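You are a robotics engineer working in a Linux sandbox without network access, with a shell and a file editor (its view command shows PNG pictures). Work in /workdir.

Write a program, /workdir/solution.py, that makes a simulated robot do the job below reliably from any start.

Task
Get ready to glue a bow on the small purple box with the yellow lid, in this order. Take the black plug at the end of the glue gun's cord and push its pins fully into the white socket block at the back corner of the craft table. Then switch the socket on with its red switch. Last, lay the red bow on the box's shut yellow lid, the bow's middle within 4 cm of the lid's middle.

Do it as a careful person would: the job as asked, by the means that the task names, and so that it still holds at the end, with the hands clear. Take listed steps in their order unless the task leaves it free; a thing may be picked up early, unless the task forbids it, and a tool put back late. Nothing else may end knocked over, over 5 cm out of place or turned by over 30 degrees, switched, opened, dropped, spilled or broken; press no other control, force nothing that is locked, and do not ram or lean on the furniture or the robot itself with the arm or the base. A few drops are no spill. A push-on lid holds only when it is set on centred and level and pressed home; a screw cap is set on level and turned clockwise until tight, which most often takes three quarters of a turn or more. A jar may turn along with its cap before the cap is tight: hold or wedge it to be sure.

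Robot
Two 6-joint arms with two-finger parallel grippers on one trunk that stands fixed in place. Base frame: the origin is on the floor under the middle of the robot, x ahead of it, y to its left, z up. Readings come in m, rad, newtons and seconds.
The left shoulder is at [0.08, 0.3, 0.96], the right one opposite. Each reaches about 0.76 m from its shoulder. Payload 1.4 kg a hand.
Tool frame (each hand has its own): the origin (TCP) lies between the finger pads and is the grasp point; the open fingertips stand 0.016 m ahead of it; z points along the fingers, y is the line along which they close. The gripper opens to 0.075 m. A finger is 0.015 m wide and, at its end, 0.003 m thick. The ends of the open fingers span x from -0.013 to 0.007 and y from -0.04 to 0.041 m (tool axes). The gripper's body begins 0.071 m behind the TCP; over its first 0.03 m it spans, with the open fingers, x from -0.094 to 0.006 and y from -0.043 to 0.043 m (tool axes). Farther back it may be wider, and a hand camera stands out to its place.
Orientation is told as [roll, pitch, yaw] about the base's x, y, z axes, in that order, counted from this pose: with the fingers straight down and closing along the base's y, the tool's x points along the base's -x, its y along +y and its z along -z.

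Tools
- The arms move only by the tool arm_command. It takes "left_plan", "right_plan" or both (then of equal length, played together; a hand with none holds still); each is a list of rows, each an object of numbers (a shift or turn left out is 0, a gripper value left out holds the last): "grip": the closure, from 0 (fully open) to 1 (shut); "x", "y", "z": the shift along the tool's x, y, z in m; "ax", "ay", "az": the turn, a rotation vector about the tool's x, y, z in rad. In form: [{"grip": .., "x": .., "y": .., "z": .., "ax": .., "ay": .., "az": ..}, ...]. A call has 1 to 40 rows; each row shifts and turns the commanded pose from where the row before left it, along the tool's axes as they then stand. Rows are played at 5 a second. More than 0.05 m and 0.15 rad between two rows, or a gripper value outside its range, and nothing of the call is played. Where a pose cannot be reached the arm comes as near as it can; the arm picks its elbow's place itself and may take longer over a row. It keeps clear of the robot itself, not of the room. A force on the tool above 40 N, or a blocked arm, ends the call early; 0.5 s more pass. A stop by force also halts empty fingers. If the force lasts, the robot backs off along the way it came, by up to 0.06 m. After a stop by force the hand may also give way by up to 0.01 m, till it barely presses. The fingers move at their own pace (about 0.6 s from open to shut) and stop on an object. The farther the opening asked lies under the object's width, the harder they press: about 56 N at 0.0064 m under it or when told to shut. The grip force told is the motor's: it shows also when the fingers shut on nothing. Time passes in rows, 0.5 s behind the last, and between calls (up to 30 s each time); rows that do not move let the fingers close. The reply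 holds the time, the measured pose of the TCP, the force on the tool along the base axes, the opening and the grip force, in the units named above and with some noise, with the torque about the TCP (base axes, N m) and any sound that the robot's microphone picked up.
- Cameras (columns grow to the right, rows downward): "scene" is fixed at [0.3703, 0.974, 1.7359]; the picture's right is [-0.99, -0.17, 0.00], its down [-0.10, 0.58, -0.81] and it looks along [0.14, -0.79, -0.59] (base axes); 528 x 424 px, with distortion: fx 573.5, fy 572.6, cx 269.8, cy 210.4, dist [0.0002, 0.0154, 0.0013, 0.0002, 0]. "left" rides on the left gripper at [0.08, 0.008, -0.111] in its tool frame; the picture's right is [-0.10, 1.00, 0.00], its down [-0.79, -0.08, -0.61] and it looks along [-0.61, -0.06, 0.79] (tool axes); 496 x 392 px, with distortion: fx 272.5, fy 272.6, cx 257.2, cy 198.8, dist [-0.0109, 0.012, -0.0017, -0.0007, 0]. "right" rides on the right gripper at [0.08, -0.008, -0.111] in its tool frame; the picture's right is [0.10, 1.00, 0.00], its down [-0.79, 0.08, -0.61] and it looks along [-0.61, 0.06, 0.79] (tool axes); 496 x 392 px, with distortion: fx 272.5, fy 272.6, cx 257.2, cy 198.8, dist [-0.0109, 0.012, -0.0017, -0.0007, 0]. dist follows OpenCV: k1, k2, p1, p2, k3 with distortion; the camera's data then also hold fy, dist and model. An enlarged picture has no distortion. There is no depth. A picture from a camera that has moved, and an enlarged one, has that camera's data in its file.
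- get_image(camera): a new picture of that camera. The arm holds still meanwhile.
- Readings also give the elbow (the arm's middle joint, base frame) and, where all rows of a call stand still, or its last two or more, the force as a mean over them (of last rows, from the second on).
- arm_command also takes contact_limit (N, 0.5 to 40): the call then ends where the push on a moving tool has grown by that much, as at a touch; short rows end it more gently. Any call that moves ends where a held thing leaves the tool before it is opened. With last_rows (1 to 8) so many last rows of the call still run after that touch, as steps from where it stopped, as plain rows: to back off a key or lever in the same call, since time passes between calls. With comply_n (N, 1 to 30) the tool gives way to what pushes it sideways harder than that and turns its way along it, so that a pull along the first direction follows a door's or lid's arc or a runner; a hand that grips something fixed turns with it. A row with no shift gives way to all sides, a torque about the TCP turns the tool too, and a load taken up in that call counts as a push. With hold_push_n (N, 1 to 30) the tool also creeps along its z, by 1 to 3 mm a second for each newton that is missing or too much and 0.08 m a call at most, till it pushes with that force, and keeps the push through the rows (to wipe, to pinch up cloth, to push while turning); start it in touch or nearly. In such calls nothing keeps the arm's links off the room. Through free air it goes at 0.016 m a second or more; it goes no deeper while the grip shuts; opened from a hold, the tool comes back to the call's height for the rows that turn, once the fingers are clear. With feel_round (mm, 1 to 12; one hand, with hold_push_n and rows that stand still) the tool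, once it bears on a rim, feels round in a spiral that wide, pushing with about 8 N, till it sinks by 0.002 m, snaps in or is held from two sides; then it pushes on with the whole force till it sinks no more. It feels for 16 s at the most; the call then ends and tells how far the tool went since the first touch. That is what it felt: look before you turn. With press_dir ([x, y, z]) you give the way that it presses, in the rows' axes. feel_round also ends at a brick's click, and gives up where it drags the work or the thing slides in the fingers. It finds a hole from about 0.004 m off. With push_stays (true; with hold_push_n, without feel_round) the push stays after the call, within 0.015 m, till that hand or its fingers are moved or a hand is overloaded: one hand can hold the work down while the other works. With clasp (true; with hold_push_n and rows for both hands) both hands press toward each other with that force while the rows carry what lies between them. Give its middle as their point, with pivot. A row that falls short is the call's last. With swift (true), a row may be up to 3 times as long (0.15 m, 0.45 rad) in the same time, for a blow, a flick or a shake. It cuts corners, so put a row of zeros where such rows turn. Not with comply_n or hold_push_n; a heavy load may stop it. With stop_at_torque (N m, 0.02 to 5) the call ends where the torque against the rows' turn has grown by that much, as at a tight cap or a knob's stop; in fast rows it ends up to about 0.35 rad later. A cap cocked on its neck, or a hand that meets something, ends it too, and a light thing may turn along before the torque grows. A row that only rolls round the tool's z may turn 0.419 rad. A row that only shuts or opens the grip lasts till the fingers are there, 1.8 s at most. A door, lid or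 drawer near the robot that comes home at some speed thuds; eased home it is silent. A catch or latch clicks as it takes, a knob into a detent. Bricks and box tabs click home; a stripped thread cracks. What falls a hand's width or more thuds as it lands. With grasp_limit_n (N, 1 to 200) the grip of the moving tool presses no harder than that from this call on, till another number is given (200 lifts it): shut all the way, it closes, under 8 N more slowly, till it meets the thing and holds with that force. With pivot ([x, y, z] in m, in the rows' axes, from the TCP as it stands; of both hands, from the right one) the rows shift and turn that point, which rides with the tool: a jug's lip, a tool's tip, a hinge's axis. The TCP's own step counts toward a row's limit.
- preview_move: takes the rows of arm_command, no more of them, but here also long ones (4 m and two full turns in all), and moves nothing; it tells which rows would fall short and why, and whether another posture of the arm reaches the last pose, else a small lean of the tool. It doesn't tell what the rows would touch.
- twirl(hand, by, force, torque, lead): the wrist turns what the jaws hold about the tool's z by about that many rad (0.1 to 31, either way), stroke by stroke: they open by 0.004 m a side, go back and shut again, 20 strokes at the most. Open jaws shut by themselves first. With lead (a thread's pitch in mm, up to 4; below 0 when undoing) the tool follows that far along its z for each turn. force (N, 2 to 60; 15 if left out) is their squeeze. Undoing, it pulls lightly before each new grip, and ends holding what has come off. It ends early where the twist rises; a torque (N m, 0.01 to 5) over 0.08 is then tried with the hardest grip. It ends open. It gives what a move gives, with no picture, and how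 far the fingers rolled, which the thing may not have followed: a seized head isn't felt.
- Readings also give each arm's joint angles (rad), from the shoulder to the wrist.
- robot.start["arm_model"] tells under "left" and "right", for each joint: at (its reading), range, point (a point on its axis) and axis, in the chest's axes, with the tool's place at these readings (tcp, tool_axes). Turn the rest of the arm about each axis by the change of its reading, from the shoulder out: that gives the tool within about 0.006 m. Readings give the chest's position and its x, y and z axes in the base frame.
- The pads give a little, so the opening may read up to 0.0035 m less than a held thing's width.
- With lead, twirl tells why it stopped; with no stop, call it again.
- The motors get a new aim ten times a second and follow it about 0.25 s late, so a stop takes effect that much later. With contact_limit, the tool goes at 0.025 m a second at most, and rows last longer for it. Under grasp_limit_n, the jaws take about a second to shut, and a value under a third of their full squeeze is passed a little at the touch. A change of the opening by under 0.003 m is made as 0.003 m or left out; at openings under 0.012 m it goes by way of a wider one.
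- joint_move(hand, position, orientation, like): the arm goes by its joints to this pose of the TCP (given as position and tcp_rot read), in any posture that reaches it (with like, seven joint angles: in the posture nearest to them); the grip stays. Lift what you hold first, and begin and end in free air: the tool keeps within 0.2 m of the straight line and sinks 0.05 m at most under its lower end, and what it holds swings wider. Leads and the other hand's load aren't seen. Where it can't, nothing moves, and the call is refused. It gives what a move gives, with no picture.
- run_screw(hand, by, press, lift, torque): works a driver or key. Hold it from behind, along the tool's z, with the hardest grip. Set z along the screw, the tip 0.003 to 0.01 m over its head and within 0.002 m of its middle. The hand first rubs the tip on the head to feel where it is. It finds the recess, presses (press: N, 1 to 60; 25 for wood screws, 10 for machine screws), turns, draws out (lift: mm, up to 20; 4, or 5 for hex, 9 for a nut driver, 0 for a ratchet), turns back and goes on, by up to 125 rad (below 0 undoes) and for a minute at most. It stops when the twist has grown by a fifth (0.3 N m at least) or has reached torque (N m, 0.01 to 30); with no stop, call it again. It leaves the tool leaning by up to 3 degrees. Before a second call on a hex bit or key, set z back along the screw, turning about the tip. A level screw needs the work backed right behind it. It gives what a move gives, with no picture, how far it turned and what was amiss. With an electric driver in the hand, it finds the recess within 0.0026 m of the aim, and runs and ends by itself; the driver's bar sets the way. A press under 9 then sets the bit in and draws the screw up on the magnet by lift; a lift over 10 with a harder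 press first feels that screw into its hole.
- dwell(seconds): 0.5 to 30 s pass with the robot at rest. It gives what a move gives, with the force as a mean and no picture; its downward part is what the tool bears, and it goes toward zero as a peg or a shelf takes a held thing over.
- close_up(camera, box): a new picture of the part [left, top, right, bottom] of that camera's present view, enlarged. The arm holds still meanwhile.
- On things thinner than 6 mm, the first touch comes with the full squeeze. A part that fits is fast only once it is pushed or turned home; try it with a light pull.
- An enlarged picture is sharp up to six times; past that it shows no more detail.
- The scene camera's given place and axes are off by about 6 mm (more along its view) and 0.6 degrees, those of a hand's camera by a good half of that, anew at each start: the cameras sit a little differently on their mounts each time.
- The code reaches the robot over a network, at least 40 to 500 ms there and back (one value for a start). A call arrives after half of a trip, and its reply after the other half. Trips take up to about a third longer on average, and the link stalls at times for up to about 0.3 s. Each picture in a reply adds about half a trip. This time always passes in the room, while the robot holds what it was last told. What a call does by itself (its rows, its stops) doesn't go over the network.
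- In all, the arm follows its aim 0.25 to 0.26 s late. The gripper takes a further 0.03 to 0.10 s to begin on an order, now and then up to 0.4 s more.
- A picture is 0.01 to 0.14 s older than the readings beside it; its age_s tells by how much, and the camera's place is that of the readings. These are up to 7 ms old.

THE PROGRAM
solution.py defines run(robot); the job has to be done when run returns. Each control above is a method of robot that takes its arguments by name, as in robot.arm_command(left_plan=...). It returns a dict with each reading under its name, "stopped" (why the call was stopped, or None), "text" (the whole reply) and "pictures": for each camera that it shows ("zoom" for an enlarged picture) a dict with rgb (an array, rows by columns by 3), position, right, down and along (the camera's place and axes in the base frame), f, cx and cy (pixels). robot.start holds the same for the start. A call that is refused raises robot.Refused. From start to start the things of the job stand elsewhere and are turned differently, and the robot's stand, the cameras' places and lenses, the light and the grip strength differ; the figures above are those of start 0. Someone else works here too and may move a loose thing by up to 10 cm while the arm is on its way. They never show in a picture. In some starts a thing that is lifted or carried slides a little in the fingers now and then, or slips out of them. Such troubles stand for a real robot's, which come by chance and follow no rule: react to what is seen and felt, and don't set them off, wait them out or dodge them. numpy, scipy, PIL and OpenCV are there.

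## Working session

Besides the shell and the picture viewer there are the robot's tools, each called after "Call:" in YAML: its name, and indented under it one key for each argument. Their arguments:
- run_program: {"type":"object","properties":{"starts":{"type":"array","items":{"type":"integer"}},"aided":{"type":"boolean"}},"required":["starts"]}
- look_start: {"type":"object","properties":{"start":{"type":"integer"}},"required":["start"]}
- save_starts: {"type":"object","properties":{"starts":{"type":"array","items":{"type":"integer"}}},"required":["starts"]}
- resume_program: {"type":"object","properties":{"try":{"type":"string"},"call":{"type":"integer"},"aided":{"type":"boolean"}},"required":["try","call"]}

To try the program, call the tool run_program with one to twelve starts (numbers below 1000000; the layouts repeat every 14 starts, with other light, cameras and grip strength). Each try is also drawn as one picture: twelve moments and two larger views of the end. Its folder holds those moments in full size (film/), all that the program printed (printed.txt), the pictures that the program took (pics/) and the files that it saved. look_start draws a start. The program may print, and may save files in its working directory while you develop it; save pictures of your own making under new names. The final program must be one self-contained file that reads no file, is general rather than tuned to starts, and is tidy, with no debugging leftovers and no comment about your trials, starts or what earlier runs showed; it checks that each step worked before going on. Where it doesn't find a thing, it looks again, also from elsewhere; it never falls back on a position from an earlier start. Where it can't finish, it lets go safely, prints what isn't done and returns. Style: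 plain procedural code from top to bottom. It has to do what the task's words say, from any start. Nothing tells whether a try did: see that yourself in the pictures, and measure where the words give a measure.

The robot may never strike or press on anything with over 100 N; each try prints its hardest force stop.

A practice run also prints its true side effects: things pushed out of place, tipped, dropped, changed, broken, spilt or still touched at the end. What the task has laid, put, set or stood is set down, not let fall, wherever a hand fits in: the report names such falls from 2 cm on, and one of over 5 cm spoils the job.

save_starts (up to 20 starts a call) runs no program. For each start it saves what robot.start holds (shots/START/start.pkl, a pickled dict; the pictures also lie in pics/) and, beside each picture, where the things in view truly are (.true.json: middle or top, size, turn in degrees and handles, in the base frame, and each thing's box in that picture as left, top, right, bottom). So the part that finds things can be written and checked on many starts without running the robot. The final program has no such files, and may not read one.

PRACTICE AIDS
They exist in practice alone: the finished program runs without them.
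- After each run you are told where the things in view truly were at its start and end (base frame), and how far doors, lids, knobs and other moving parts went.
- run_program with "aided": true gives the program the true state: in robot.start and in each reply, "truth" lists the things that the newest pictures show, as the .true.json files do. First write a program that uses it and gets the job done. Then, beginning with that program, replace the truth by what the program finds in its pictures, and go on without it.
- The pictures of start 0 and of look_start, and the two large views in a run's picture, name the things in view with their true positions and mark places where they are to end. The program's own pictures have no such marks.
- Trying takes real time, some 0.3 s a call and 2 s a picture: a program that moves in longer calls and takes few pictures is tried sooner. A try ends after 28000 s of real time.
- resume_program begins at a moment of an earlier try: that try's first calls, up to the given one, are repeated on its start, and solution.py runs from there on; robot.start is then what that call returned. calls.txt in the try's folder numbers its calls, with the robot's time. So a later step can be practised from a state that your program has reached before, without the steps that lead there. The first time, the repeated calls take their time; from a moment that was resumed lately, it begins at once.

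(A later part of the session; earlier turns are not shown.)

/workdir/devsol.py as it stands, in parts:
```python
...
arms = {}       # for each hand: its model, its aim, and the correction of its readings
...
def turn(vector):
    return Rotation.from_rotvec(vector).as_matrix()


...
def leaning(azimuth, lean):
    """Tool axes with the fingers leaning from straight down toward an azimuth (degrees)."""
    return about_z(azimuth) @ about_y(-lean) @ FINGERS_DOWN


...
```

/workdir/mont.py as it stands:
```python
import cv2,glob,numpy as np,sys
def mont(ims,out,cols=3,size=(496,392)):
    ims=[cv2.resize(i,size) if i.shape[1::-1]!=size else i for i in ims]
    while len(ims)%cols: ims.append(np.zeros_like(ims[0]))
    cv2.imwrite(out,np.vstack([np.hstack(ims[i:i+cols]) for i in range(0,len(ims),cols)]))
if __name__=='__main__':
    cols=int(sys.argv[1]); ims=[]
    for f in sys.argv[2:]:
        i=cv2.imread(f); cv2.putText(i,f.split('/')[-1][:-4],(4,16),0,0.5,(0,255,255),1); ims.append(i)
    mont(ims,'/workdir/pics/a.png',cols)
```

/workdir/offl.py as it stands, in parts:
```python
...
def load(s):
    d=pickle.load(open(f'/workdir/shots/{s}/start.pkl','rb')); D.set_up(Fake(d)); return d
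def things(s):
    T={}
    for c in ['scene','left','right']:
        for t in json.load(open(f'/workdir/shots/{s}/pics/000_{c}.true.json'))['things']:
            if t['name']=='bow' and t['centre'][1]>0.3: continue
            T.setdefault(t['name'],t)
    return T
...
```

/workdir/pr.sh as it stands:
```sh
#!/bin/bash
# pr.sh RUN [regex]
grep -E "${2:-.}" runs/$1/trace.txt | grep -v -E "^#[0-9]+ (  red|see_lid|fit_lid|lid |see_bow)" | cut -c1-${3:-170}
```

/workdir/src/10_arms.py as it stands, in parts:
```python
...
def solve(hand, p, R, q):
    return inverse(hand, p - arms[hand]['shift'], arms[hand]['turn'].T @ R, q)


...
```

View /workdir/runs/016_start38/film.png

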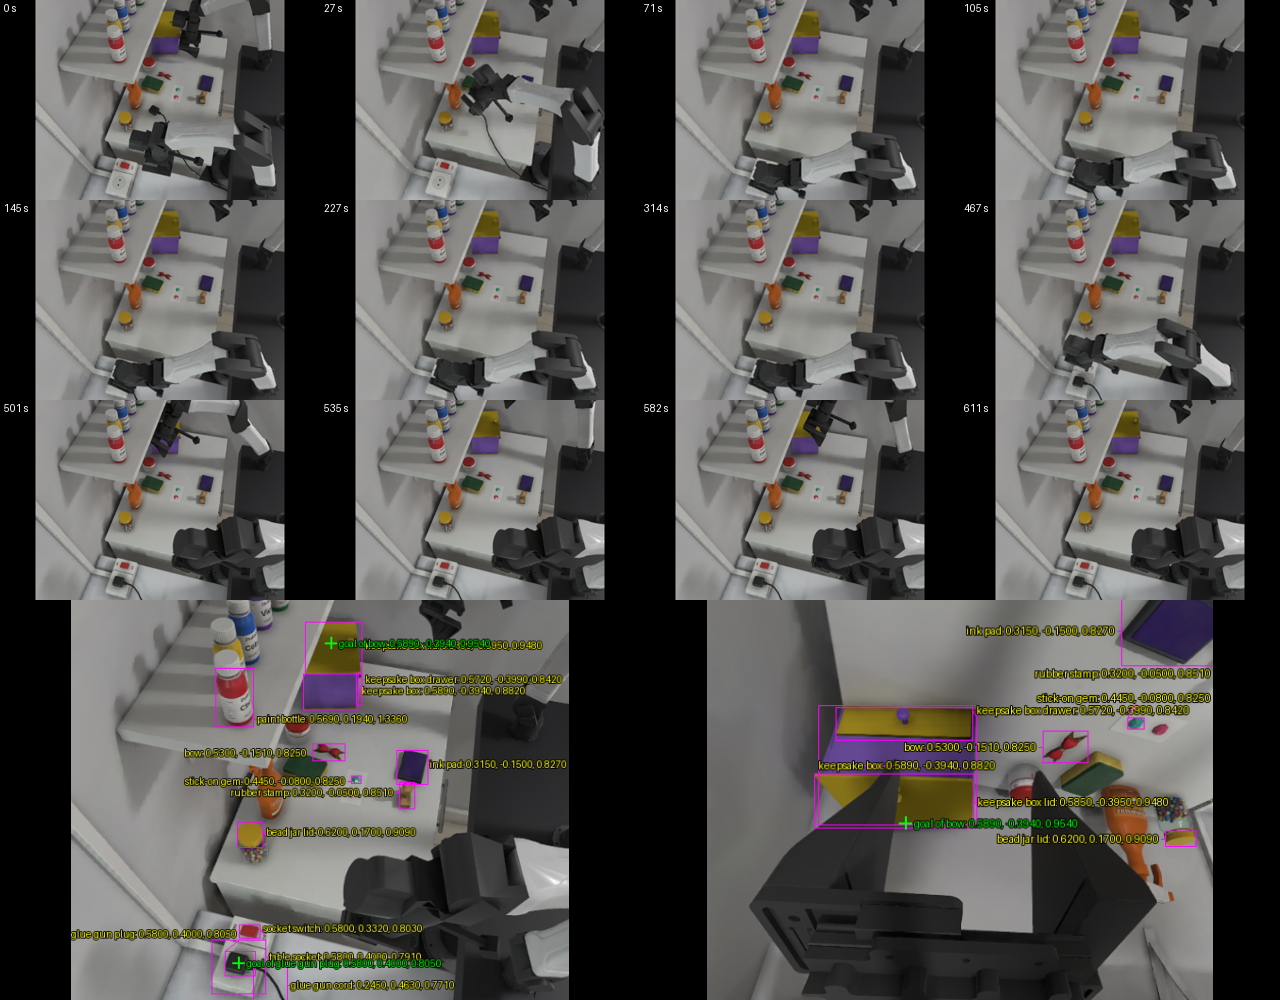

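```bash
cd /workdir && grep -E "tips" runs/016_start38/trace.txt | cut -c1-130 | sed -n 1,62p; for s in 28 34 39 37 35 41; do echo == $s; grep -E "rocker|click|poke|down" runs/016_start$s/trace.txt | cut -c1-150 | head -8; done
```

```text
#34 tips [-1.4 -8.3 44.1] [-0.4 13.2 0.0] true [5 -8 39.5] yaw -93 tilt 30 lag [-5.7 12.9 -24.7 8.2 -8.9 -11.7]
#36 tips [3.5 -0.7 19.1] [-0.2 -1.6 -0.1] true [-4 -1 16.5] yaw -95 tilt 42 lag [-3.7 -15.6 1.4 -9.3 -5.3 -4.0]
#38 tips [2.3 -0.5 17.7] [-0.3 -1.5 -0.4] true [-5 -1 15.5] yaw -95 tilt 42 lag [-2.4 -10.1 2.3 -6.2 -0.1 -5.7]
#40 tips [-0.1 -0.4 14.3] [-0.2 -1.3 -0.3] true [-7 -1 12.5] yaw -95 tilt 42 lag [-2.1 -3.8 -5.3 3.0 3.2 -4.2]
#42 tips [4.0 -3.4 13.2] [-0.7 -2.7 -1.2] true [-8 -1 11.5] yaw -95 tilt 42 lag [-2.0 7.6 -9.1 4.3 6.4 -5.3]
#44 tips [2.5 -0.3 8.7] [0.2 -2.6 -0.8] true [-12 2 8.5] yaw -94 tilt 41 lag [-3.5 13.0 -10.1 3.7 7.4 -2.3]
#46 tips [-1.1 0.2 3.4] [0.183 -1.134 -0.632] true [-14 2 2.5] yaw -94 tilt 40 lag [-1.8 7.5 -11.3 9.6 8.3 1.8]
#48 tips [-1.9 1.1 1.0] [0.276 -0.833 -0.446] true [-15 3 0.5] yaw -94 tilt 39 lag [-0.6 11.0 -15.5 13.9 7.6 4.6]
#50 tips [-2.4 0.4 -2.3] [0.160 -0.396 -0.449] true [-15 3 -2.5] yaw -94 tilt 39 lag [-0.4 10.4 -11.6 4.0 7.3 3.0]
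#52 tips [-3.2 1.3 -3.4] [0.071 -0.257 -0.250] true [-14 3 -4.5] yaw -94 tilt 39 lag [1.5 10.7 -7.8 0.1 9.8 5.9]
#54 tips [-0.8 -0.8 -5.0] [-0.190 -0.819 -0.606] true [-12 2 -6.5] yaw -94 tilt 40 lag [-2.1 -5.2 -7.8 22.7 7.1 -2.1]
#56 tips [-0.8 -0.7 -5.2] [-0.174 -0.795 -0.580] true [-12 2 -6.5] yaw -94 tilt 40 lag [-1.9 1.1 -7.5 16.8 7.4 -1.9]
#58 tips [-0.7 -0.4 -5.2] [-0.232 -0.931 -0.644] true [-12 1 -6.5] yaw -94 tilt 40 lag [-0.2 -0.1 -1.0 2.0 0.1 -0.3]
#60 tips [-0.6 -0.4 -5.3] [-0.232 -0.928 -0.650] true [-12 2 -6.5] yaw -94 tilt 40 lag [-0.2 5.6 0.3 -4.4 1.4 1.1]
#62 tips [-0.7 -0.7 -5.6] [-0.210 -1.043 -0.685] true [-12 1 -6.5] yaw -94 tilt 40 lag [-0.5 0.9 -2.8 3.9 0.1 -0.7]
#64 tips [-0.7 -0.7 -5.6] [-0.215 -1.037 -0.682] true [-12 1 -6.5] yaw -94 tilt 40 lag [-1.0 7.0 -2.2 -2.0 -0.2 -1.2]
#66 tips [-0.3 -1.6 -5.3] [-0.226 -1.064 -0.723] true [-12 1 -6.5] yaw -94 tilt 40 lag [-0.556 -0.132 0.232 -0.137 0.299 0.329]
#68 tips [-0.5 -1.1 -5.5] [-0.230 -1.045 -0.670] true [-12 1 -6.5] yaw -94 tilt 40 lag [-2.6 5.9 0.4 -5.4 -1.5 -1.9]
#70 tips [-0.3 -1.5 -5.3] [-0.228 -1.065 -0.699] true [-12 1 -6.5] yaw -94 tilt 40 lag [-0.231 0.699 0.250 -0.929 -0.155 -0.172]
#72 tips [-0.6 -0.9 -5.4] [-0.236 -1.048 -0.635] true [-12 1 -6.5] yaw -94 tilt 40 lag [-1.2 7.5 0.1 -6.9 -0.6 -0.9]
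#74 tips [-0.4 -1.0 -5.5] [-0.226 -1.092 -0.680] true [-12 1 -6.5] yaw -94 tilt 40 lag [-0.1 0.3 -2.2 3.8 0.4 -0.4]
#76 tips [-0.6 -0.2 -5.3] [-0.232 -1.095 -0.628] true [-12 1 -6.5] yaw -94 tilt 40 lag [0.1 5.8 -1.6 -1.5 0.6 -0.3]
#78 tips [-0.6 -0.1 -5.3] [-0.3 -1.3 -0.8] true [-12 1 -6.5] yaw -94 tilt 40 lag [1.8 0.4 -0.6 0.4 4.7 2.7]
#79 tips [-9.2 2.5 -3.5] [0.0 2.1 -0.8] true [-12 1 -6.5] yaw -94 tilt 40 lag [1.8 0.4 -0.6 0.4 4.7 2.7]
#82 tips [-6.8 3.5 20.7] [-0.592 0.476 0.229] true [-9 3 17.5] yaw -93 tilt 42 lag [6.2 -15.3 -0.5 -13.0 4.3 5.1]
#84 tips [-7.1 0.7 24.4] [-0.325 1.078 0.253] true [-5 0 20.5] yaw -93 tilt 43 lag [5.0 -3.1 3.3 -15.2 4.7 1.4]
#86 tips [-3.6 -0.6 25.9] [0.450 0.396 0.474] true [-1 -1 21.5] yaw -93 tilt 44 lag [5.0 10.1 0.4 -12.3 4.8 0.9]
#88 tips [-3.0 0.3 21.1] [0.892 0.617 0.727] true [-1 -1 17.5] yaw -93 tilt 44 lag [2.8 10.3 -0.5 -11.8 -2.2 -0.4]
#90 tips [-3.4 -1.6 16.5] [0.175 0.712 0.522] true [0 -2 12.5] yaw -93 tilt 44 lag [-0.5 6.9 7.1 -18.7 -5.5 -2.0]
#92 tips [-0.9 -1.5 12.6] [0.274 0.563 -0.356] true [2 -3 8.5] yaw -94 tilt 44 lag [-2.4 8.7 6.0 -15.5 -7.8 -2.6]
#94 tips [-1.2 -2.1 10.1] [0.386 0.912 -0.274] true [1 -3 5.5] yaw -94 tilt 44 lag [-2.8 10.8 8.2 -15.9 -5.7 -1.9]
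#96 tips [-0.3 -1.7 9.2] [0.341 0.060 -0.266] true [2 -3 5.5] yaw -94 tilt 45 lag [-4.4 13.8 9.6 -17.2 -4.8 -0.9]
#98 tips [-0.1 -1.5 8.6] [0.263 -0.069 -0.698] true [2 -3 4.5] yaw -94 tilt 45 lag [-6.8 15.8 8.3 -7.8 -4.8 0.6]
#100 tips [0.7 -1.8 8.8] [-0.757 -0.994 -0.343] true [3 -2 4.5] yaw -94 tilt 46 lag [-6.8 18.0 8.6 0.6 1.8 -0.7]
#102 tips [0.9 -1.2 6.9] [-0.6 -1.3 -0.4] true [2 -2 3.5] yaw -94 tilt 46 lag [-5.2 19.2 12.0 -0.2 9.6 -5.0]
#104 tips [-0.1 -0.8 7.2] [-0.463 -0.462 -0.440] true [2 -2 3.5] yaw -94 tilt 46 lag [-5.5 15.1 12.8 11.9 13.3 -6.8]
#106 tips [-1.1 -1.5 7.5] [-0.351 -0.568 -0.478] true [2 -1 3.5] yaw -94 tilt 46 lag [-5.6 18.3 15.5 12.4 16.9 -8.2]
#108 tips [1.4 -0.2 7.5] [-0.8 -1.5 -0.4] true [2 -1 3.5] yaw -94 tilt 46 lag [-6.0 22.9 15.7 17.2 20.4 -9.7]
#110 tips [-6.6 0.4 -1.2] [-0.635 0.442 -0.087] true [-5 -1 -5.5] yaw -93 tilt 45 lag [-5.5 22.5 2.0 17.9 17.1 -9.9]
#112 tips [-4.3 1.2 -1.4] [-0.486 0.262 0.001] true [-3 1 -5.5] yaw -93 tilt 45 lag [-3.4 27.3 2.2 16.0 17.7 -7.8]
#114 tips [-3.8 1.7 -1.3] [-0.478 0.214 0.046] true [-3 1 -5.5] yaw -93 tilt 45 lag [-1.2 34.1 -0.4 14.5 17.5 -6.9]
#116 tips [-4.4 2.2 -0.9] [0.388 1.052 -0.014] true [-2 1 -5.5] yaw -93 tilt 45 lag [-1.4 39.4 1.9 7.7 16.6 -6.0]
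#118 tips [-3.8 1.9 -1.1] [0.748 0.870 -0.107] true [-1 2 -5.5] yaw -93 tilt 45 lag [-0.6 45.7 1.5 2.8 14.2 -3.6]
#120 tips [-1.4 3.4 -1.4] [1.6 0.4 0.0] true [0 2 -5.5] yaw -93 tilt 45 lag [1.3 50.3 4.2 -1.4 12.9 -1.0]
#122 tips [-0.3 3.4 -1.5] [1.167 -0.275 0.125] true [1 2 -5.5] yaw -92 tilt 45 lag [3.5 53.3 6.4 -2.7 10.5 2.3]
#124 tips [1.0 3.5 -2.0] [1.046 -0.926 0.403] true [2 2 -5.5] yaw -92 tilt 45 lag [5.6 55.8 10.4 -6.3 8.4 4.6]
#126 tips [0.3 3.5 -1.6] [1.5 -0.2 0.4] true [2 2 -5.5] yaw -92 tilt 45 lag [7.9 58.0 13.1 -5.0 7.3 5.6]
#127 tips [8.0 3.9 -2.6] [1.4 -4.1 0.3] true [2 2 -5.5] yaw -92 tilt 45 lag [7.9 58.0 13.1 -5.0 7.3 5.6]
#130 tips [-3.5 -2.0 17.9] [-0.9 1.3 0.2] true [-6 -3 14.5] yaw -92 tilt 40 lag [-1.0 -19.9 -4.9 -4.5 -4.2 3.4]
#132 tips [-5.3 -1.5 21.1] [-0.7 2.1 0.5] true [-3 -2 17.5] yaw -92 tilt 41 lag [-1.4 -10.0 5.6 -19.0 -0.5 -0.0]
#134 tips [-0.1 -0.1 24.2] [-0.341 0.931 0.622] true [2 -1 20.5] yaw -92 tilt 43 lag [-2.7 2.2 7.0 -16.8 -5.1 -6.5]
#136 tips [0.6 -0.8 21.6] [-0.495 0.384 0.203] true [2 -2 17.5] yaw -93 tilt 43 lag [-1.7 4.0 14.0 -25.0 -2.3 -7.5]
#138 tips [-0.0 -1.4 16.6] [0.115 -0.248 0.288] true [0 -2 12.5] yaw -93 tilt 43 lag [-2.0 7.6 5.8 -18.1 -1.2 -3.8]
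#140 tips [0.3 0.1 12.6] [0.874 0.555 0.161] true [1 -1 8.5] yaw -93 tilt 43 lag [-3.8 7.1 4.8 -9.5 -4.7 -6.4]
#142 tips [-1.6 -0.3 9.7] [-0.243 0.467 -0.462] true [0 -1 5.5] yaw -93 tilt 44 lag [-3.0 9.7 6.1 -10.4 0.7 -4.0]
#144 tips [-1.2 -0.3 7.9] [-0.209 0.335 -0.405] true [1 -1 3.5] yaw -93 tilt 44 lag [-1.5 11.9 7.5 -15.0 6.4 -1.6]
#146 tips [-2.0 1.0 6.8] [0.278 0.382 -0.287] true [0 0 2.5] yaw -93 tilt 44 lag [-1.7 15.2 4.3 -10.3 3.2 -0.4]
#148 tips [-2.1 0.7 6.6] [-0.005 0.565 -0.204] true [0 0 2.5] yaw -93 tilt 44 lag [-1.3 14.7 7.6 -17.1 3.8 0.1]
#150 tips [-0.7 1.0 5.4] [0.225 0.351 -0.129] true [1 0 1.5] yaw -93 tilt 44 lag [-1.3 16.6 12.2 -23.6 3.2 1.1]
#152 tips [-0.1 0.9 5.0] [0.530 0.122 0.064] true [2 0 0.5] yaw -93 tilt 45 lag [-0.5 15.1 4.4 -4.5 3.9 0.6]
#154 tips [0.7 0.6 5.2] [0.140 -0.656 -0.046] true [2 0 1.5] yaw -93 tilt 45 lag [-0.1 12.4 9.4 -5.9 3.3 3.7]
#156 tips [-0.1 0.5 5.7] [-0.087 -0.138 -0.081] true [2 0 1.5] yaw -93 tilt 45 lag [0.3 9.5 12.2 -0.9 4.0 4.5]
== 28
#72 rocker [-14.3 32.4 -16.1 6.0] raised 7.391 [0.68, 0.282, 0.803] -11.0
#85 down [11.1 6.3 2.2 0.3 -1.5 -1.7 -2.0 -2.2 -2.5 -2.7 -3.1]
#86 poke [0.4 -0.3 -1.8]
#90 rocker [-14.3 31.6 -13.3 8.7] raised 7.238 [0.68, 0.282, 0.803] -11.0
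#98    text: ['heard: click']
#102 down [6.0 5.5 3.3 0.6 -0.1 -0.9 -1.2 -1.7 -2.1 -2.3]
#103 poke [6.8 -0.6 -1.5]
#107 rocker [-10.2 24.8 -13.3 8.5] raised -0.756 [0.68, 0.282, 0.803] 11.0
== 34
#69 rocker [-21.8 21.8 -11.5 10.2] raised 6.332 [0.58, 0.282, 0.803] -11.0
#76    text: ['heard: click']
#89 down [11.0 6.9 2.4 0.7 -3.4 -3.4 -4.1 -4.4 -4.7 -5.3 -6.9 -9.6 -9.9 -10.5 -10.8 -10.9 -11.1 -11.3]
#90 poke [8.5 -0.7 -10.7]
#94 rocker [-17.8 16.4 -11.2 10.6] raised -1.487 [0.58, 0.282, 0.803] 11.0
#122 down [9.8 5.1 1.2 -2.0 -3.8 -4.0 -4.2 -4.4 -4.6 -4.9]
#142 down [14.1 10.9 6.6 4.1 1.7 0.8 -0.5 -0.7 -0.9 -1.3 -1.6 -1.7]
== 39
#66 rocker [-14.4 31.5 -12.1 9.8] raised 7.157 [0.63, 0.282, 0.803] -11.0
#77 down [10.9 3.3 0.2 -0.3 -0.5 -0.9 -1.2 -1.4 -1.5]
#78 poke [-1.6 0.1 -0.5]
#82 rocker [-13.2 31.9 -10.1 11.9] raised 7.214 [0.63, 0.282, 0.803] -11.0
#90    text: ['heard: click']
#96 down [11.0 6.3 2.6 1.2 0.8 -0.7 -0.9 -2.2 -2.1 -2.7 -3.3 -3.5]
#97 poke [8.5 -0.7 -2.2]
#101 rocker [-10.0 25.2 -9.7 12.1] raised -0.690 [0.63, 0.282, 0.803] 11.0
== 37
#66 rocker [-22.0 22.0 -13.4 8.4] raised 6.584 [0.63, 0.282, 0.803] -11.0
#73    text: ['heard: click']
#84 down [10.8 5.6 3.4 -0.4 -3.5 -6.3 -6.7 -7.1 -7.4 -11.5 -11.6 -11.8 -12.2 -12.4 -12.5 -12.5]
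#85 poke [5.6 -0.2 -11.5]
#89 rocker [-18.1 16.8 -11.2 10.6] raised -0.906 [0.63, 0.282, 0.803] 11.0
#123 down [14.1 12.7 10.8 7.6 2.6 -1.5 -4.4 -4.8 -5.2 -5.5 -6.0 -6.3 -6.6]
#142 down [12.4 9.5 8.6 4.9 1.9 2.2 1.9 -0.0 -0.4 -0.5 -1.0]
== 35
#81 rocker [-22.7 25.7 -9.9 12.1] raised 7.217 [0.68, 0.332, 0.803] -11.0
#90    text: ['heard: click']
#103 down [10.9 6.3 2.8 -0.3 -3.6 -4.9 -8.7 -9.2 -9.5 -10.2 -11.6 -11.9 -13.0 -14.9 -15.3 -15.7 -16.0 -16.3 -16.5 -16.8]
#104 poke [8.3 0.7 -15.9]
#108 rocker [-17.9 16.6 -9.0 12.8] raised -0.969 [0.68, 0.332, 0.803] 11.0
#134 down [8.8 6.3 6.0 5.9 5.5 5.4 5.2 5.0]
#160 down [20.1 19.6 19.0 18.7 18.2 17.4 15.4 12.7 11.9 7.6 5.4 0.6 -0.8 -1.0 -1.3 -1.4 -1.6 -1.9]
== 41
#66 rocker [-13.1 31.9 -10.6 11.4] raised 6.955 [0.58, 0.332, 0.803] -11.0
#73    text: ['heard: click']
#79 down [8.9 6.0 2.6 2.3 0.4 -0.2 -0.3 -1.0 -1.3 -1.9 -2.3]
#80 poke [9.1 0.2 -1.4]
#84 rocker [-9.9 24.8 -9.0 12.6] raised -1.022 [0.58, 0.332, 0.803] 11.0
#114 down [10.5 6.2 2.8 -1.1 -5.5 -7.1 -7.2 -7.5 -8.1 -8.3 -8.5]
#139 down [14.2 12.3 12.0 11.7 11.0 10.8 10.7 6.9 4.3 1.0 -0.1 -0.2 -0.7 -0.8 -1.2 -1.1]
```

```bash
cd /workdir && ./pr.sh 016_start38 "held|grasp|choice|gap|see_plug" 150 | head -16; ls runs/016_start38/pics | grep png | sed -n 1,22p | tr '\n' ' '; P=runs/016_start38/pics; F=$(ls $P/*zoom.png | sed -n 7,15p); python3 mont.py 3 $F
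```

```text
#15 see_plug 0.790 0.440 [0.589 -0.036 0.884] 80.028 0.743 [0.523, 0.078, 0.841] -108.0 0 [0.82, 0.863]
#16 see_plug 0.931 0.930 [0.523 0.085 0.858] -18.061 0.193 [0.523, 0.078, 0.841] -108.0 0 [0.82, 0.863]
#20 see_plug 0.902 0.810 [0.525 0.079 0.855] -21.249 3.358 [0.523, 0.078, 0.841] -108.0 0 [0.82, 0.863]
#20 choice -21.249 36
#25 grasp 0.070 0.920 [24.0 -2.7 -69.9] [0.9 1.5 0.3] [0.527 0.077 0.853] [0.523, 0.078, 0.841] -108.0 0 [0.82, 0.863]
#27 grasp 0.035 0.850 [8.8 -0.8 -31.5] [0.363 0.436 -0.048] [0.525 0.077 0.853] [0.523, 0.078, 0.841] -108.0 0 [0.82, 0.863]
#29 grasp 0.000 0.820 [-0.9 -0.2 1.4] [-0.458 -0.570 0.355] [0.524 0.077 0.853] [0.523, 0.078, 0.841] -108.0 0 [0.82, 0.863]
#30 gap 0.035 50.900
#34 held 0.510 [-1.5 -1.7 22.0] [-0.8 12.1 0.2] -144.000
#36 held 0.450 [-6.0 -0.8 29.2] [-1.1 -2.5 0.7] -131.917
#38 held 0.340 [-8.1 -3.7 32.4] [-0.7 -1.5 -0.2] -134.388
#40 held 0.380 [-6.2 -0.8 29.4] [-0.759 0.086 0.518] -134.388
#42 held 0.420 [-8.1 -3.6 32.4] [-1.4 -1.5 -0.1] -134.388
#44 held 0.410 [-8.9 -3.5 33.8] [-1.036 -0.815 -0.136] -135.935
#46 held 0.380 [-8.5 -3.2 33.2] [-1.029 -0.190 -0.156] -136.749
#48 held 0.400 [-9.5 -3.3 35.1] [-1.3 -1.4 -0.1] -136.749
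000_left.png 000_right.png 000_scene.png 011_scene.png 012_zoom.png 015_zoom.png 016_scene.png 017_zoom.png 018_zoom.png 023_zoom.png 029_zoom.png 031_zoom.png 033_zoom.png 040_zoom.png 042_zoom.png 045_zoom.png 047_zoom.png 049_zoom.png 051_zoom.png 054_zoom.png 056_zoom.png 058_zoom.png 
```

View /workdir/pics/a.png

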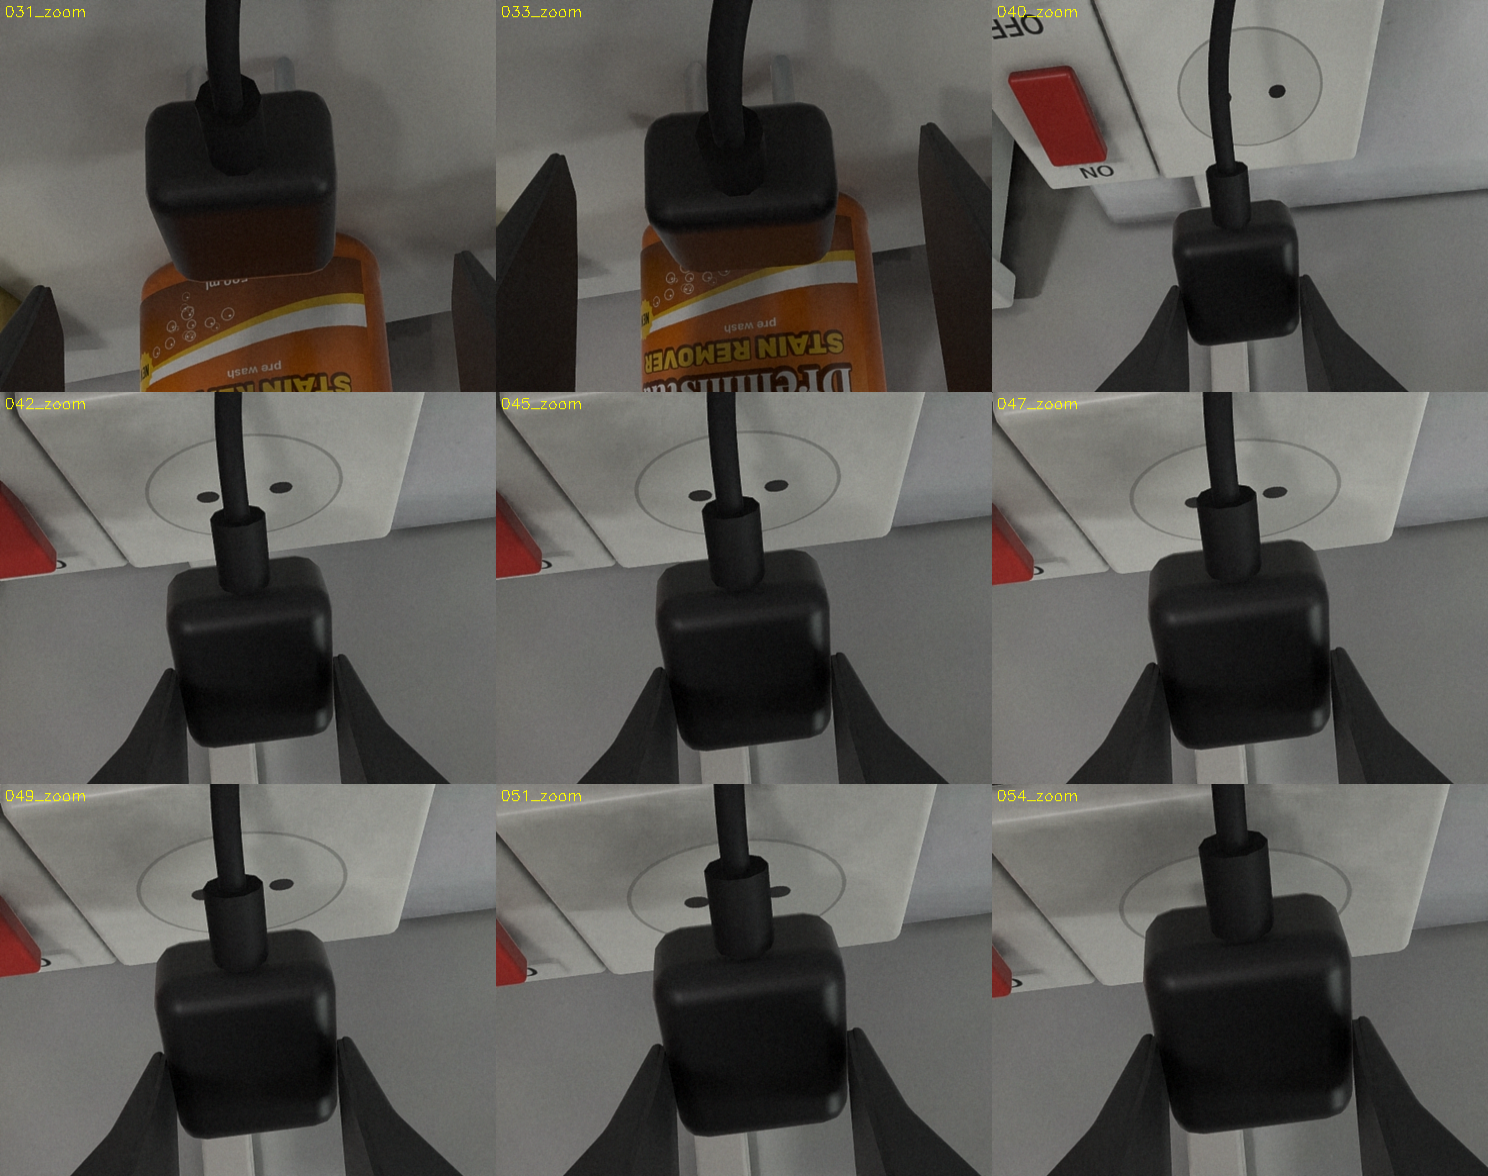

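```bash
cd /workdir && for r in runs/015* runs/016*; do echo -n "$r: "; grep -m1 " tips" $r/trace.txt | sed 's/.*true//; s/lag.*//' | tr '\n' ' '; grep -m1 " held" $r/trace.txt | cut -c1-70; done; sed -n 28,36p runs/016_start38/calls.txt; ls runs/016_start38 runs/016_start38/film; grep -E "^#(48[0-9]|49[0-9]) " runs/016_start38/trace.txt | grep -E "held|tips|choice" | cut -c1-130 | head
```

```text
runs/015_start10:  [-4 -10 52.5] yaw -92 tilt 4  #34 held 0.750 [4.4 -5.7 8.5] [0.1 -6.5 -0.5] -144.000
runs/015_start2:  [1 3 51.5] yaw 89 tilt 1  #42 held 0.790 [0.3 2.8 9.9] [0.472 -0.755 -0.692] -144.000
runs/015_start3:  [-3 -3 56.5] yaw -90 tilt 2  #39 held 0.820 [0.6 0.3 9.3] [-0.396 -0.599 0.511] -141.000
runs/015_start4:  [2 -2 52.5] yaw 89 tilt 0  #42 held 0.960 [2.3 0.7 10.7] [-0.0 4.4 0.3] -135.000
runs/015_start5:  [-1 -2 52.5] yaw -91 tilt 3  #37 held 0.760 [1.6 1.1 12.6] [0.3 -5.5 -0.1] -144.000
runs/015_start7:  [-2 -4 58.5] yaw 92 tilt 3  #33 held 0.900 [1.8 -1.3 9.1] [0.5 3.4 1.0] -132.000
runs/016_start28:  [-1 3 52.5] yaw -90 tilt 3  #36 held 0.500 [3.5 6.7 11.0] [0.3 6.7 0.8] -141.000
runs/016_start29:  [0 -1 55.5] yaw -90 tilt 2  #37 held 0.840 [1.2 2.6 9.2] [-0.039 -0.797 0.550] -138.000
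runs/016_start32:  [-1 -3 50.5] yaw 90 tilt 3  #40 held 0.930 [4.5 -0.8 12.9] [-0.0 9.0 0.6] -135.000
runs/016_start33:  [1 -1 55.5] yaw -90 tilt 0  #38 held 0.760 [-1.0 2.9 10.0] [0.1 -2.2 0.1] -144.000
runs/016_start34:  [0 -4 54.5] yaw -90 tilt 1  #41 held 0.810 [-0.4 -0.7 9.0] [0.241 -1.135 0.129] -144.000
runs/016_start35:  [0 -2 55.5] yaw 90 tilt 6  #41 held 0.850 [3.7 -0.5 7.6] [-0.0 4.1 0.2] -132.000
runs/016_start36:  [0 -5 54.5] yaw -91 tilt 2  #41 held 0.810 [0.9 -0.0 10.0] [0.3 -4.8 -0.1] -138.000
runs/016_start37:  [2 -4 52.5] yaw 90 tilt 1  #40 held 0.850 [-0.9 -1.4 8.4] [0.400 -1.141 -0.293] -144.000
runs/016_start38:  [5 -8 39.5] yaw -93 tilt 30  #34 held 0.510 [-1.5 -1.7 22.0] [-0.8 12.1 0.2] -144.000
runs/016_start39:  [1 -7 58.5] yaw 91 tilt 1  #40 held 0.770 [-2.2 -0.3 8.9] [0.8 -1.7 1.4] -144.000
runs/016_start40:  [1 -8 57.5] yaw -90 tilt 2  #42 held 0.730 [0.5 -3.0 11.1] [0.3 -4.2 -0.4] -144.000
runs/016_start41:  [-3 -5 52.5] yaw -91 tilt 2  #42 held 0.780 [1.4 0.1 9.5] [0.092 -0.691 0.018] -144.000
28 31.6 s arm_command
29 31.7 s close_up
30 33.3 s arm_command
31 34.9 s arm_command
32 37.7 s arm_command
33 39.6 s arm_command
34 39.7 s close_up
35 42.8 s arm_command
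36 42.9 s close_up
runs/016_start38:
calls.txt
film
film.png
pics
printed.txt
probes.pkl
solution.py
trace.txt

runs/016_start38/film:
00_0s.png
01_27s.png
02_71s.png
03_105s.png
04_145s.png
05_227s.png
06_314s.png
07_467s.png
08_501s.png
09_535s.png
10_582s.png
11_611s.png
#487 held 0.720 [2.1 -0.7 7.6] [0.2 -4.2 -0.1] -144.000
#487 tips [-2.8 -7.0 53.9] [-0.2 -2.7 -0.5] true [-4 -7 54.5] yaw -91 tilt 2 lag [-6.3 6.5 -9.7 -4.5 -8.3 -9.1]
#489 held 0.700 [2.2 -0.6 7.6] [0.083 -0.137 -0.162] -148.191
#489 tips [1.0 -1.0 17.7] [-0.176 -0.056 -0.430] true [1 -1 18.5] yaw -91 tilt 1 lag [-3.8 8.3 -11.1 -0.4 6.9 -2.6]
#491 held 0.730 [2.2 -0.6 7.5] [0.025 -0.152 -0.264] -148.328
#491 tips [1.3 0.2 15.0] [-0.005 -0.105 -0.591] true [1 0 15.5] yaw -91 tilt 1 lag [-4.7 6.3 2.3 -10.2 2.5 -2.7]
#493 held 0.740 [2.3 -0.6 7.5] [0.051 0.060 -0.266] -148.481
#493 tips [2.0 0.5 12.3] [0.122 -0.244 -0.674] true [2 1 12.5] yaw -91 tilt 1 lag [-4.8 7.4 4.8 -3.8 4.8 1.9]
#495 held 0.700 [2.3 -0.6 7.4] [0.085 -0.009 -0.255] -148.421
#495 tips [-1.5 2.7 4.1] [0.325 0.562 -0.291] true [-1 3 4.5] yaw -90 tilt 2 lag [-2.4 -1.4 10.5 -9.4 1.5 4.7]
```

```bash
cd /workdir && grep -E "bow|touched|gap|laid" runs/016_start39/trace.txt | grep -v see_lid | cut -c1-150 | sed -n 8,26p; cat > /tmp/g.py <<'EOF'
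from offl import *
np.set_printoptions(precision=3,suppress=True)
load(10)
def pts(hand,q):
    arm=D.arms[hand]; R,t,points=np.eye(3),np.zeros(3),[]
    for point,step in zip(arm['points'],D.turn(arm['axes']*(q-arm['at'])[:,None])):
        points.append(R@point+t); t,R=R@(point-step@point)+t,R@step
    return np.array(points)
for lean,z in ((15,1.01),(15,0.95),(15,0.9),(27,1.01),(35,1.01)):
    R=D.leaning(-21,lean); p=np.array([0.527,-0.15,z])
    q,ok=D.solve('right',p,R,np.array([0,0.7,1.4,0.6,1.57,0]))
    P=pts('right',q); print(lean,z,ok,q,'\n',P[2:], (P[2:]-p)@R)
print(things(10).keys())
print(D.arms['right']['limits'])
EOF
python3 /tmp/g.py; cat runs/016_start38/printed.txt | head; python3 -c "
import json
for t in json.load(open('/workdir/shots/10/pics/000_scene.true.json'))['things']: print(t['name'],t['centre'],t.get('size'))"
```

```text
#117 bow error [9.7 15.1 -64.1]
#119 see_bow 1 [0.537, -0.234, 0.825] -78.0 0 [0.82, 0.831]
#119 bow error [-4.9 3.4 -34.4]
#130 touched [0.536 -0.226 0.819] [0.537 -0.225 0.827]
#131 see_bow 0 [0.466, -0.253, 0.825] -71.0 0 [0.82, 0.831]
#139 see_bow 0 [0.466, -0.253, 0.825] -71.0 0 [0.82, 0.831]
#139 laid None False
#141 see_bow 1 [0.466, -0.253, 0.825] -71.0 0 [0.82, 0.831]
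#144 see_bow 1 [0.466, -0.253, 0.825] -71.0 0 [0.82, 0.831]
#144 bow grasp -76.646 0 30
#149 see_bow 1 [0.466, -0.253, 0.825] -71.0 0 [0.82, 0.831]
#149 bow error [8.1 17.2 -72.7]
#151 see_bow 1 [0.466, -0.253, 0.825] -71.0 0 [0.82, 0.831]
#151 bow error [1.9 3.5 -28.7]
#161 touched [0.463 -0.245 0.820] [0.465 -0.243 0.827]
#162 see_bow 1 [0.466, -0.253, 0.825] -71.0 0 [0.82, 0.831]
#162 bow error [1.1 2.7 0.1]
#163 gap 0.019 14.000
#187 see_bow 1 [0.504, -0.418, 0.956] -23.0 0 [0.951, 0.962]
15 1.01 False [0.309 0.885 0.45  1.496 1.729 0.645] 
 [[ 0.274 -0.232  1.127]
 [ 0.487 -0.164  1.243]
 [ 0.545 -0.145  1.184]
 [ 0.521 -0.159  1.139]] [[ 0.17  -0.167 -0.167]
 [-0.029 -0.027 -0.233]
 [-0.059  0.011 -0.165]
 [-0.031 -0.011 -0.125]]
15 0.95 True [0.312 0.969 0.5   1.468 1.734 0.661] 
 [[ 0.286 -0.227  1.11 ]
 [ 0.512 -0.154  1.194]
 [ 0.563 -0.138  1.13 ]
 [ 0.535 -0.153  1.088]] [[ 0.149 -0.159 -0.205]
 [-0.051 -0.009 -0.239]
 [-0.075  0.024 -0.166]
 [-0.044 -0.    -0.131]]
15 0.9 True [0.312 0.879 0.868 1.188 1.734 0.661] 
 [[ 0.272 -0.232  1.128]
 [ 0.512 -0.154  1.144]
 [ 0.563 -0.138  1.08 ]
 [ 0.535 -0.153  1.038]] [[ 0.142 -0.167 -0.275]
 [-0.051 -0.009 -0.239]
 [-0.075  0.024 -0.166]
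 [-0.044 -0.    -0.131]]
27 1.01 True [0.36  0.772 0.639 1.366 1.877 0.67 ] 
 [[ 0.251 -0.228  1.149]
 [ 0.468 -0.146  1.247]
 [ 0.528 -0.124  1.192]
 [ 0.508 -0.143  1.147]] [[ 0.141 -0.172 -0.228]
 [-0.058 -0.017 -0.237]
 [-0.075  0.025 -0.166]
 [-0.044 -0.    -0.131]]
35 1.01 True [0.395 0.591 0.988 1.094 1.978 0.663] 
 [[ 0.214 -0.236  1.179]
 [ 0.441 -0.142  1.237]
 [ 0.504 -0.115  1.189]
 [ 0.49  -0.136  1.142]] [[ 0.117 -0.192 -0.289]
 [-0.062 -0.023 -0.234]
 [-0.075  0.024 -0.166]
 [-0.044 -0.    -0.131]]
dict_keys(['glue gun plug', 'table socket', 'socket switch', 'bow', 'keepsake box', 'ink pad', 'glue gun cord', 'keepsake box drawer', 'keepsake box lid', 'stick-on gem', 'top craft chest drawer', 'dial', 'bead jar lid', 'bead jar', 'backing card', 'kitchen timer'])
[[-2.543  2.979]
 [-1.496  2.019]
 [ 0.45   3.014]
 [-1.496  1.496]
 [ 0.075  3.067]
 [-2.019  2.019]]
Not done: lay the bow on the lid (the bow got away too often).
glue gun plug [0.523, 0.078, 0.841] [0.036, 0.04, 0.043]
table socket [0.58, 0.4, 0.791] [0.084, 0.084, 0.022]
socket switch [0.58, 0.332, 0.803] None
bow [0.53, -0.151, 0.825] [0.078, 0.026, 0.011]
keepsake box [0.589, -0.394, 0.882] [0.2, 0.14, 0.125]
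ink pad [0.315, -0.15, 0.827] [0.09, 0.06, 0.014]
glue gun cord [0.245, 0.378, 0.781] None
keepsake box drawer [0.572, -0.399, 0.842] None
keepsake box lid [0.585, -0.395, 0.948] None
stick-on gem [0.445, -0.08, 0.825] [0.022, 0.022, 0.007]
top craft chest drawer [0.402, -0.13, 0.697] None
dial [0.62, -0.18, 0.868] None
bead jar lid [0.62, 0.17, 0.909] [0.051, 0.051, 0.015]
bead jar [0.62, 0.17, 0.866] [0.06, 0.06, 0.093]
backing card [0.445, -0.057, 0.82] [0.1, 0.05, 0.001]
kitchen timer [0.62, -0.18, 0.837] [0.062, 0.062, 0.034]
```

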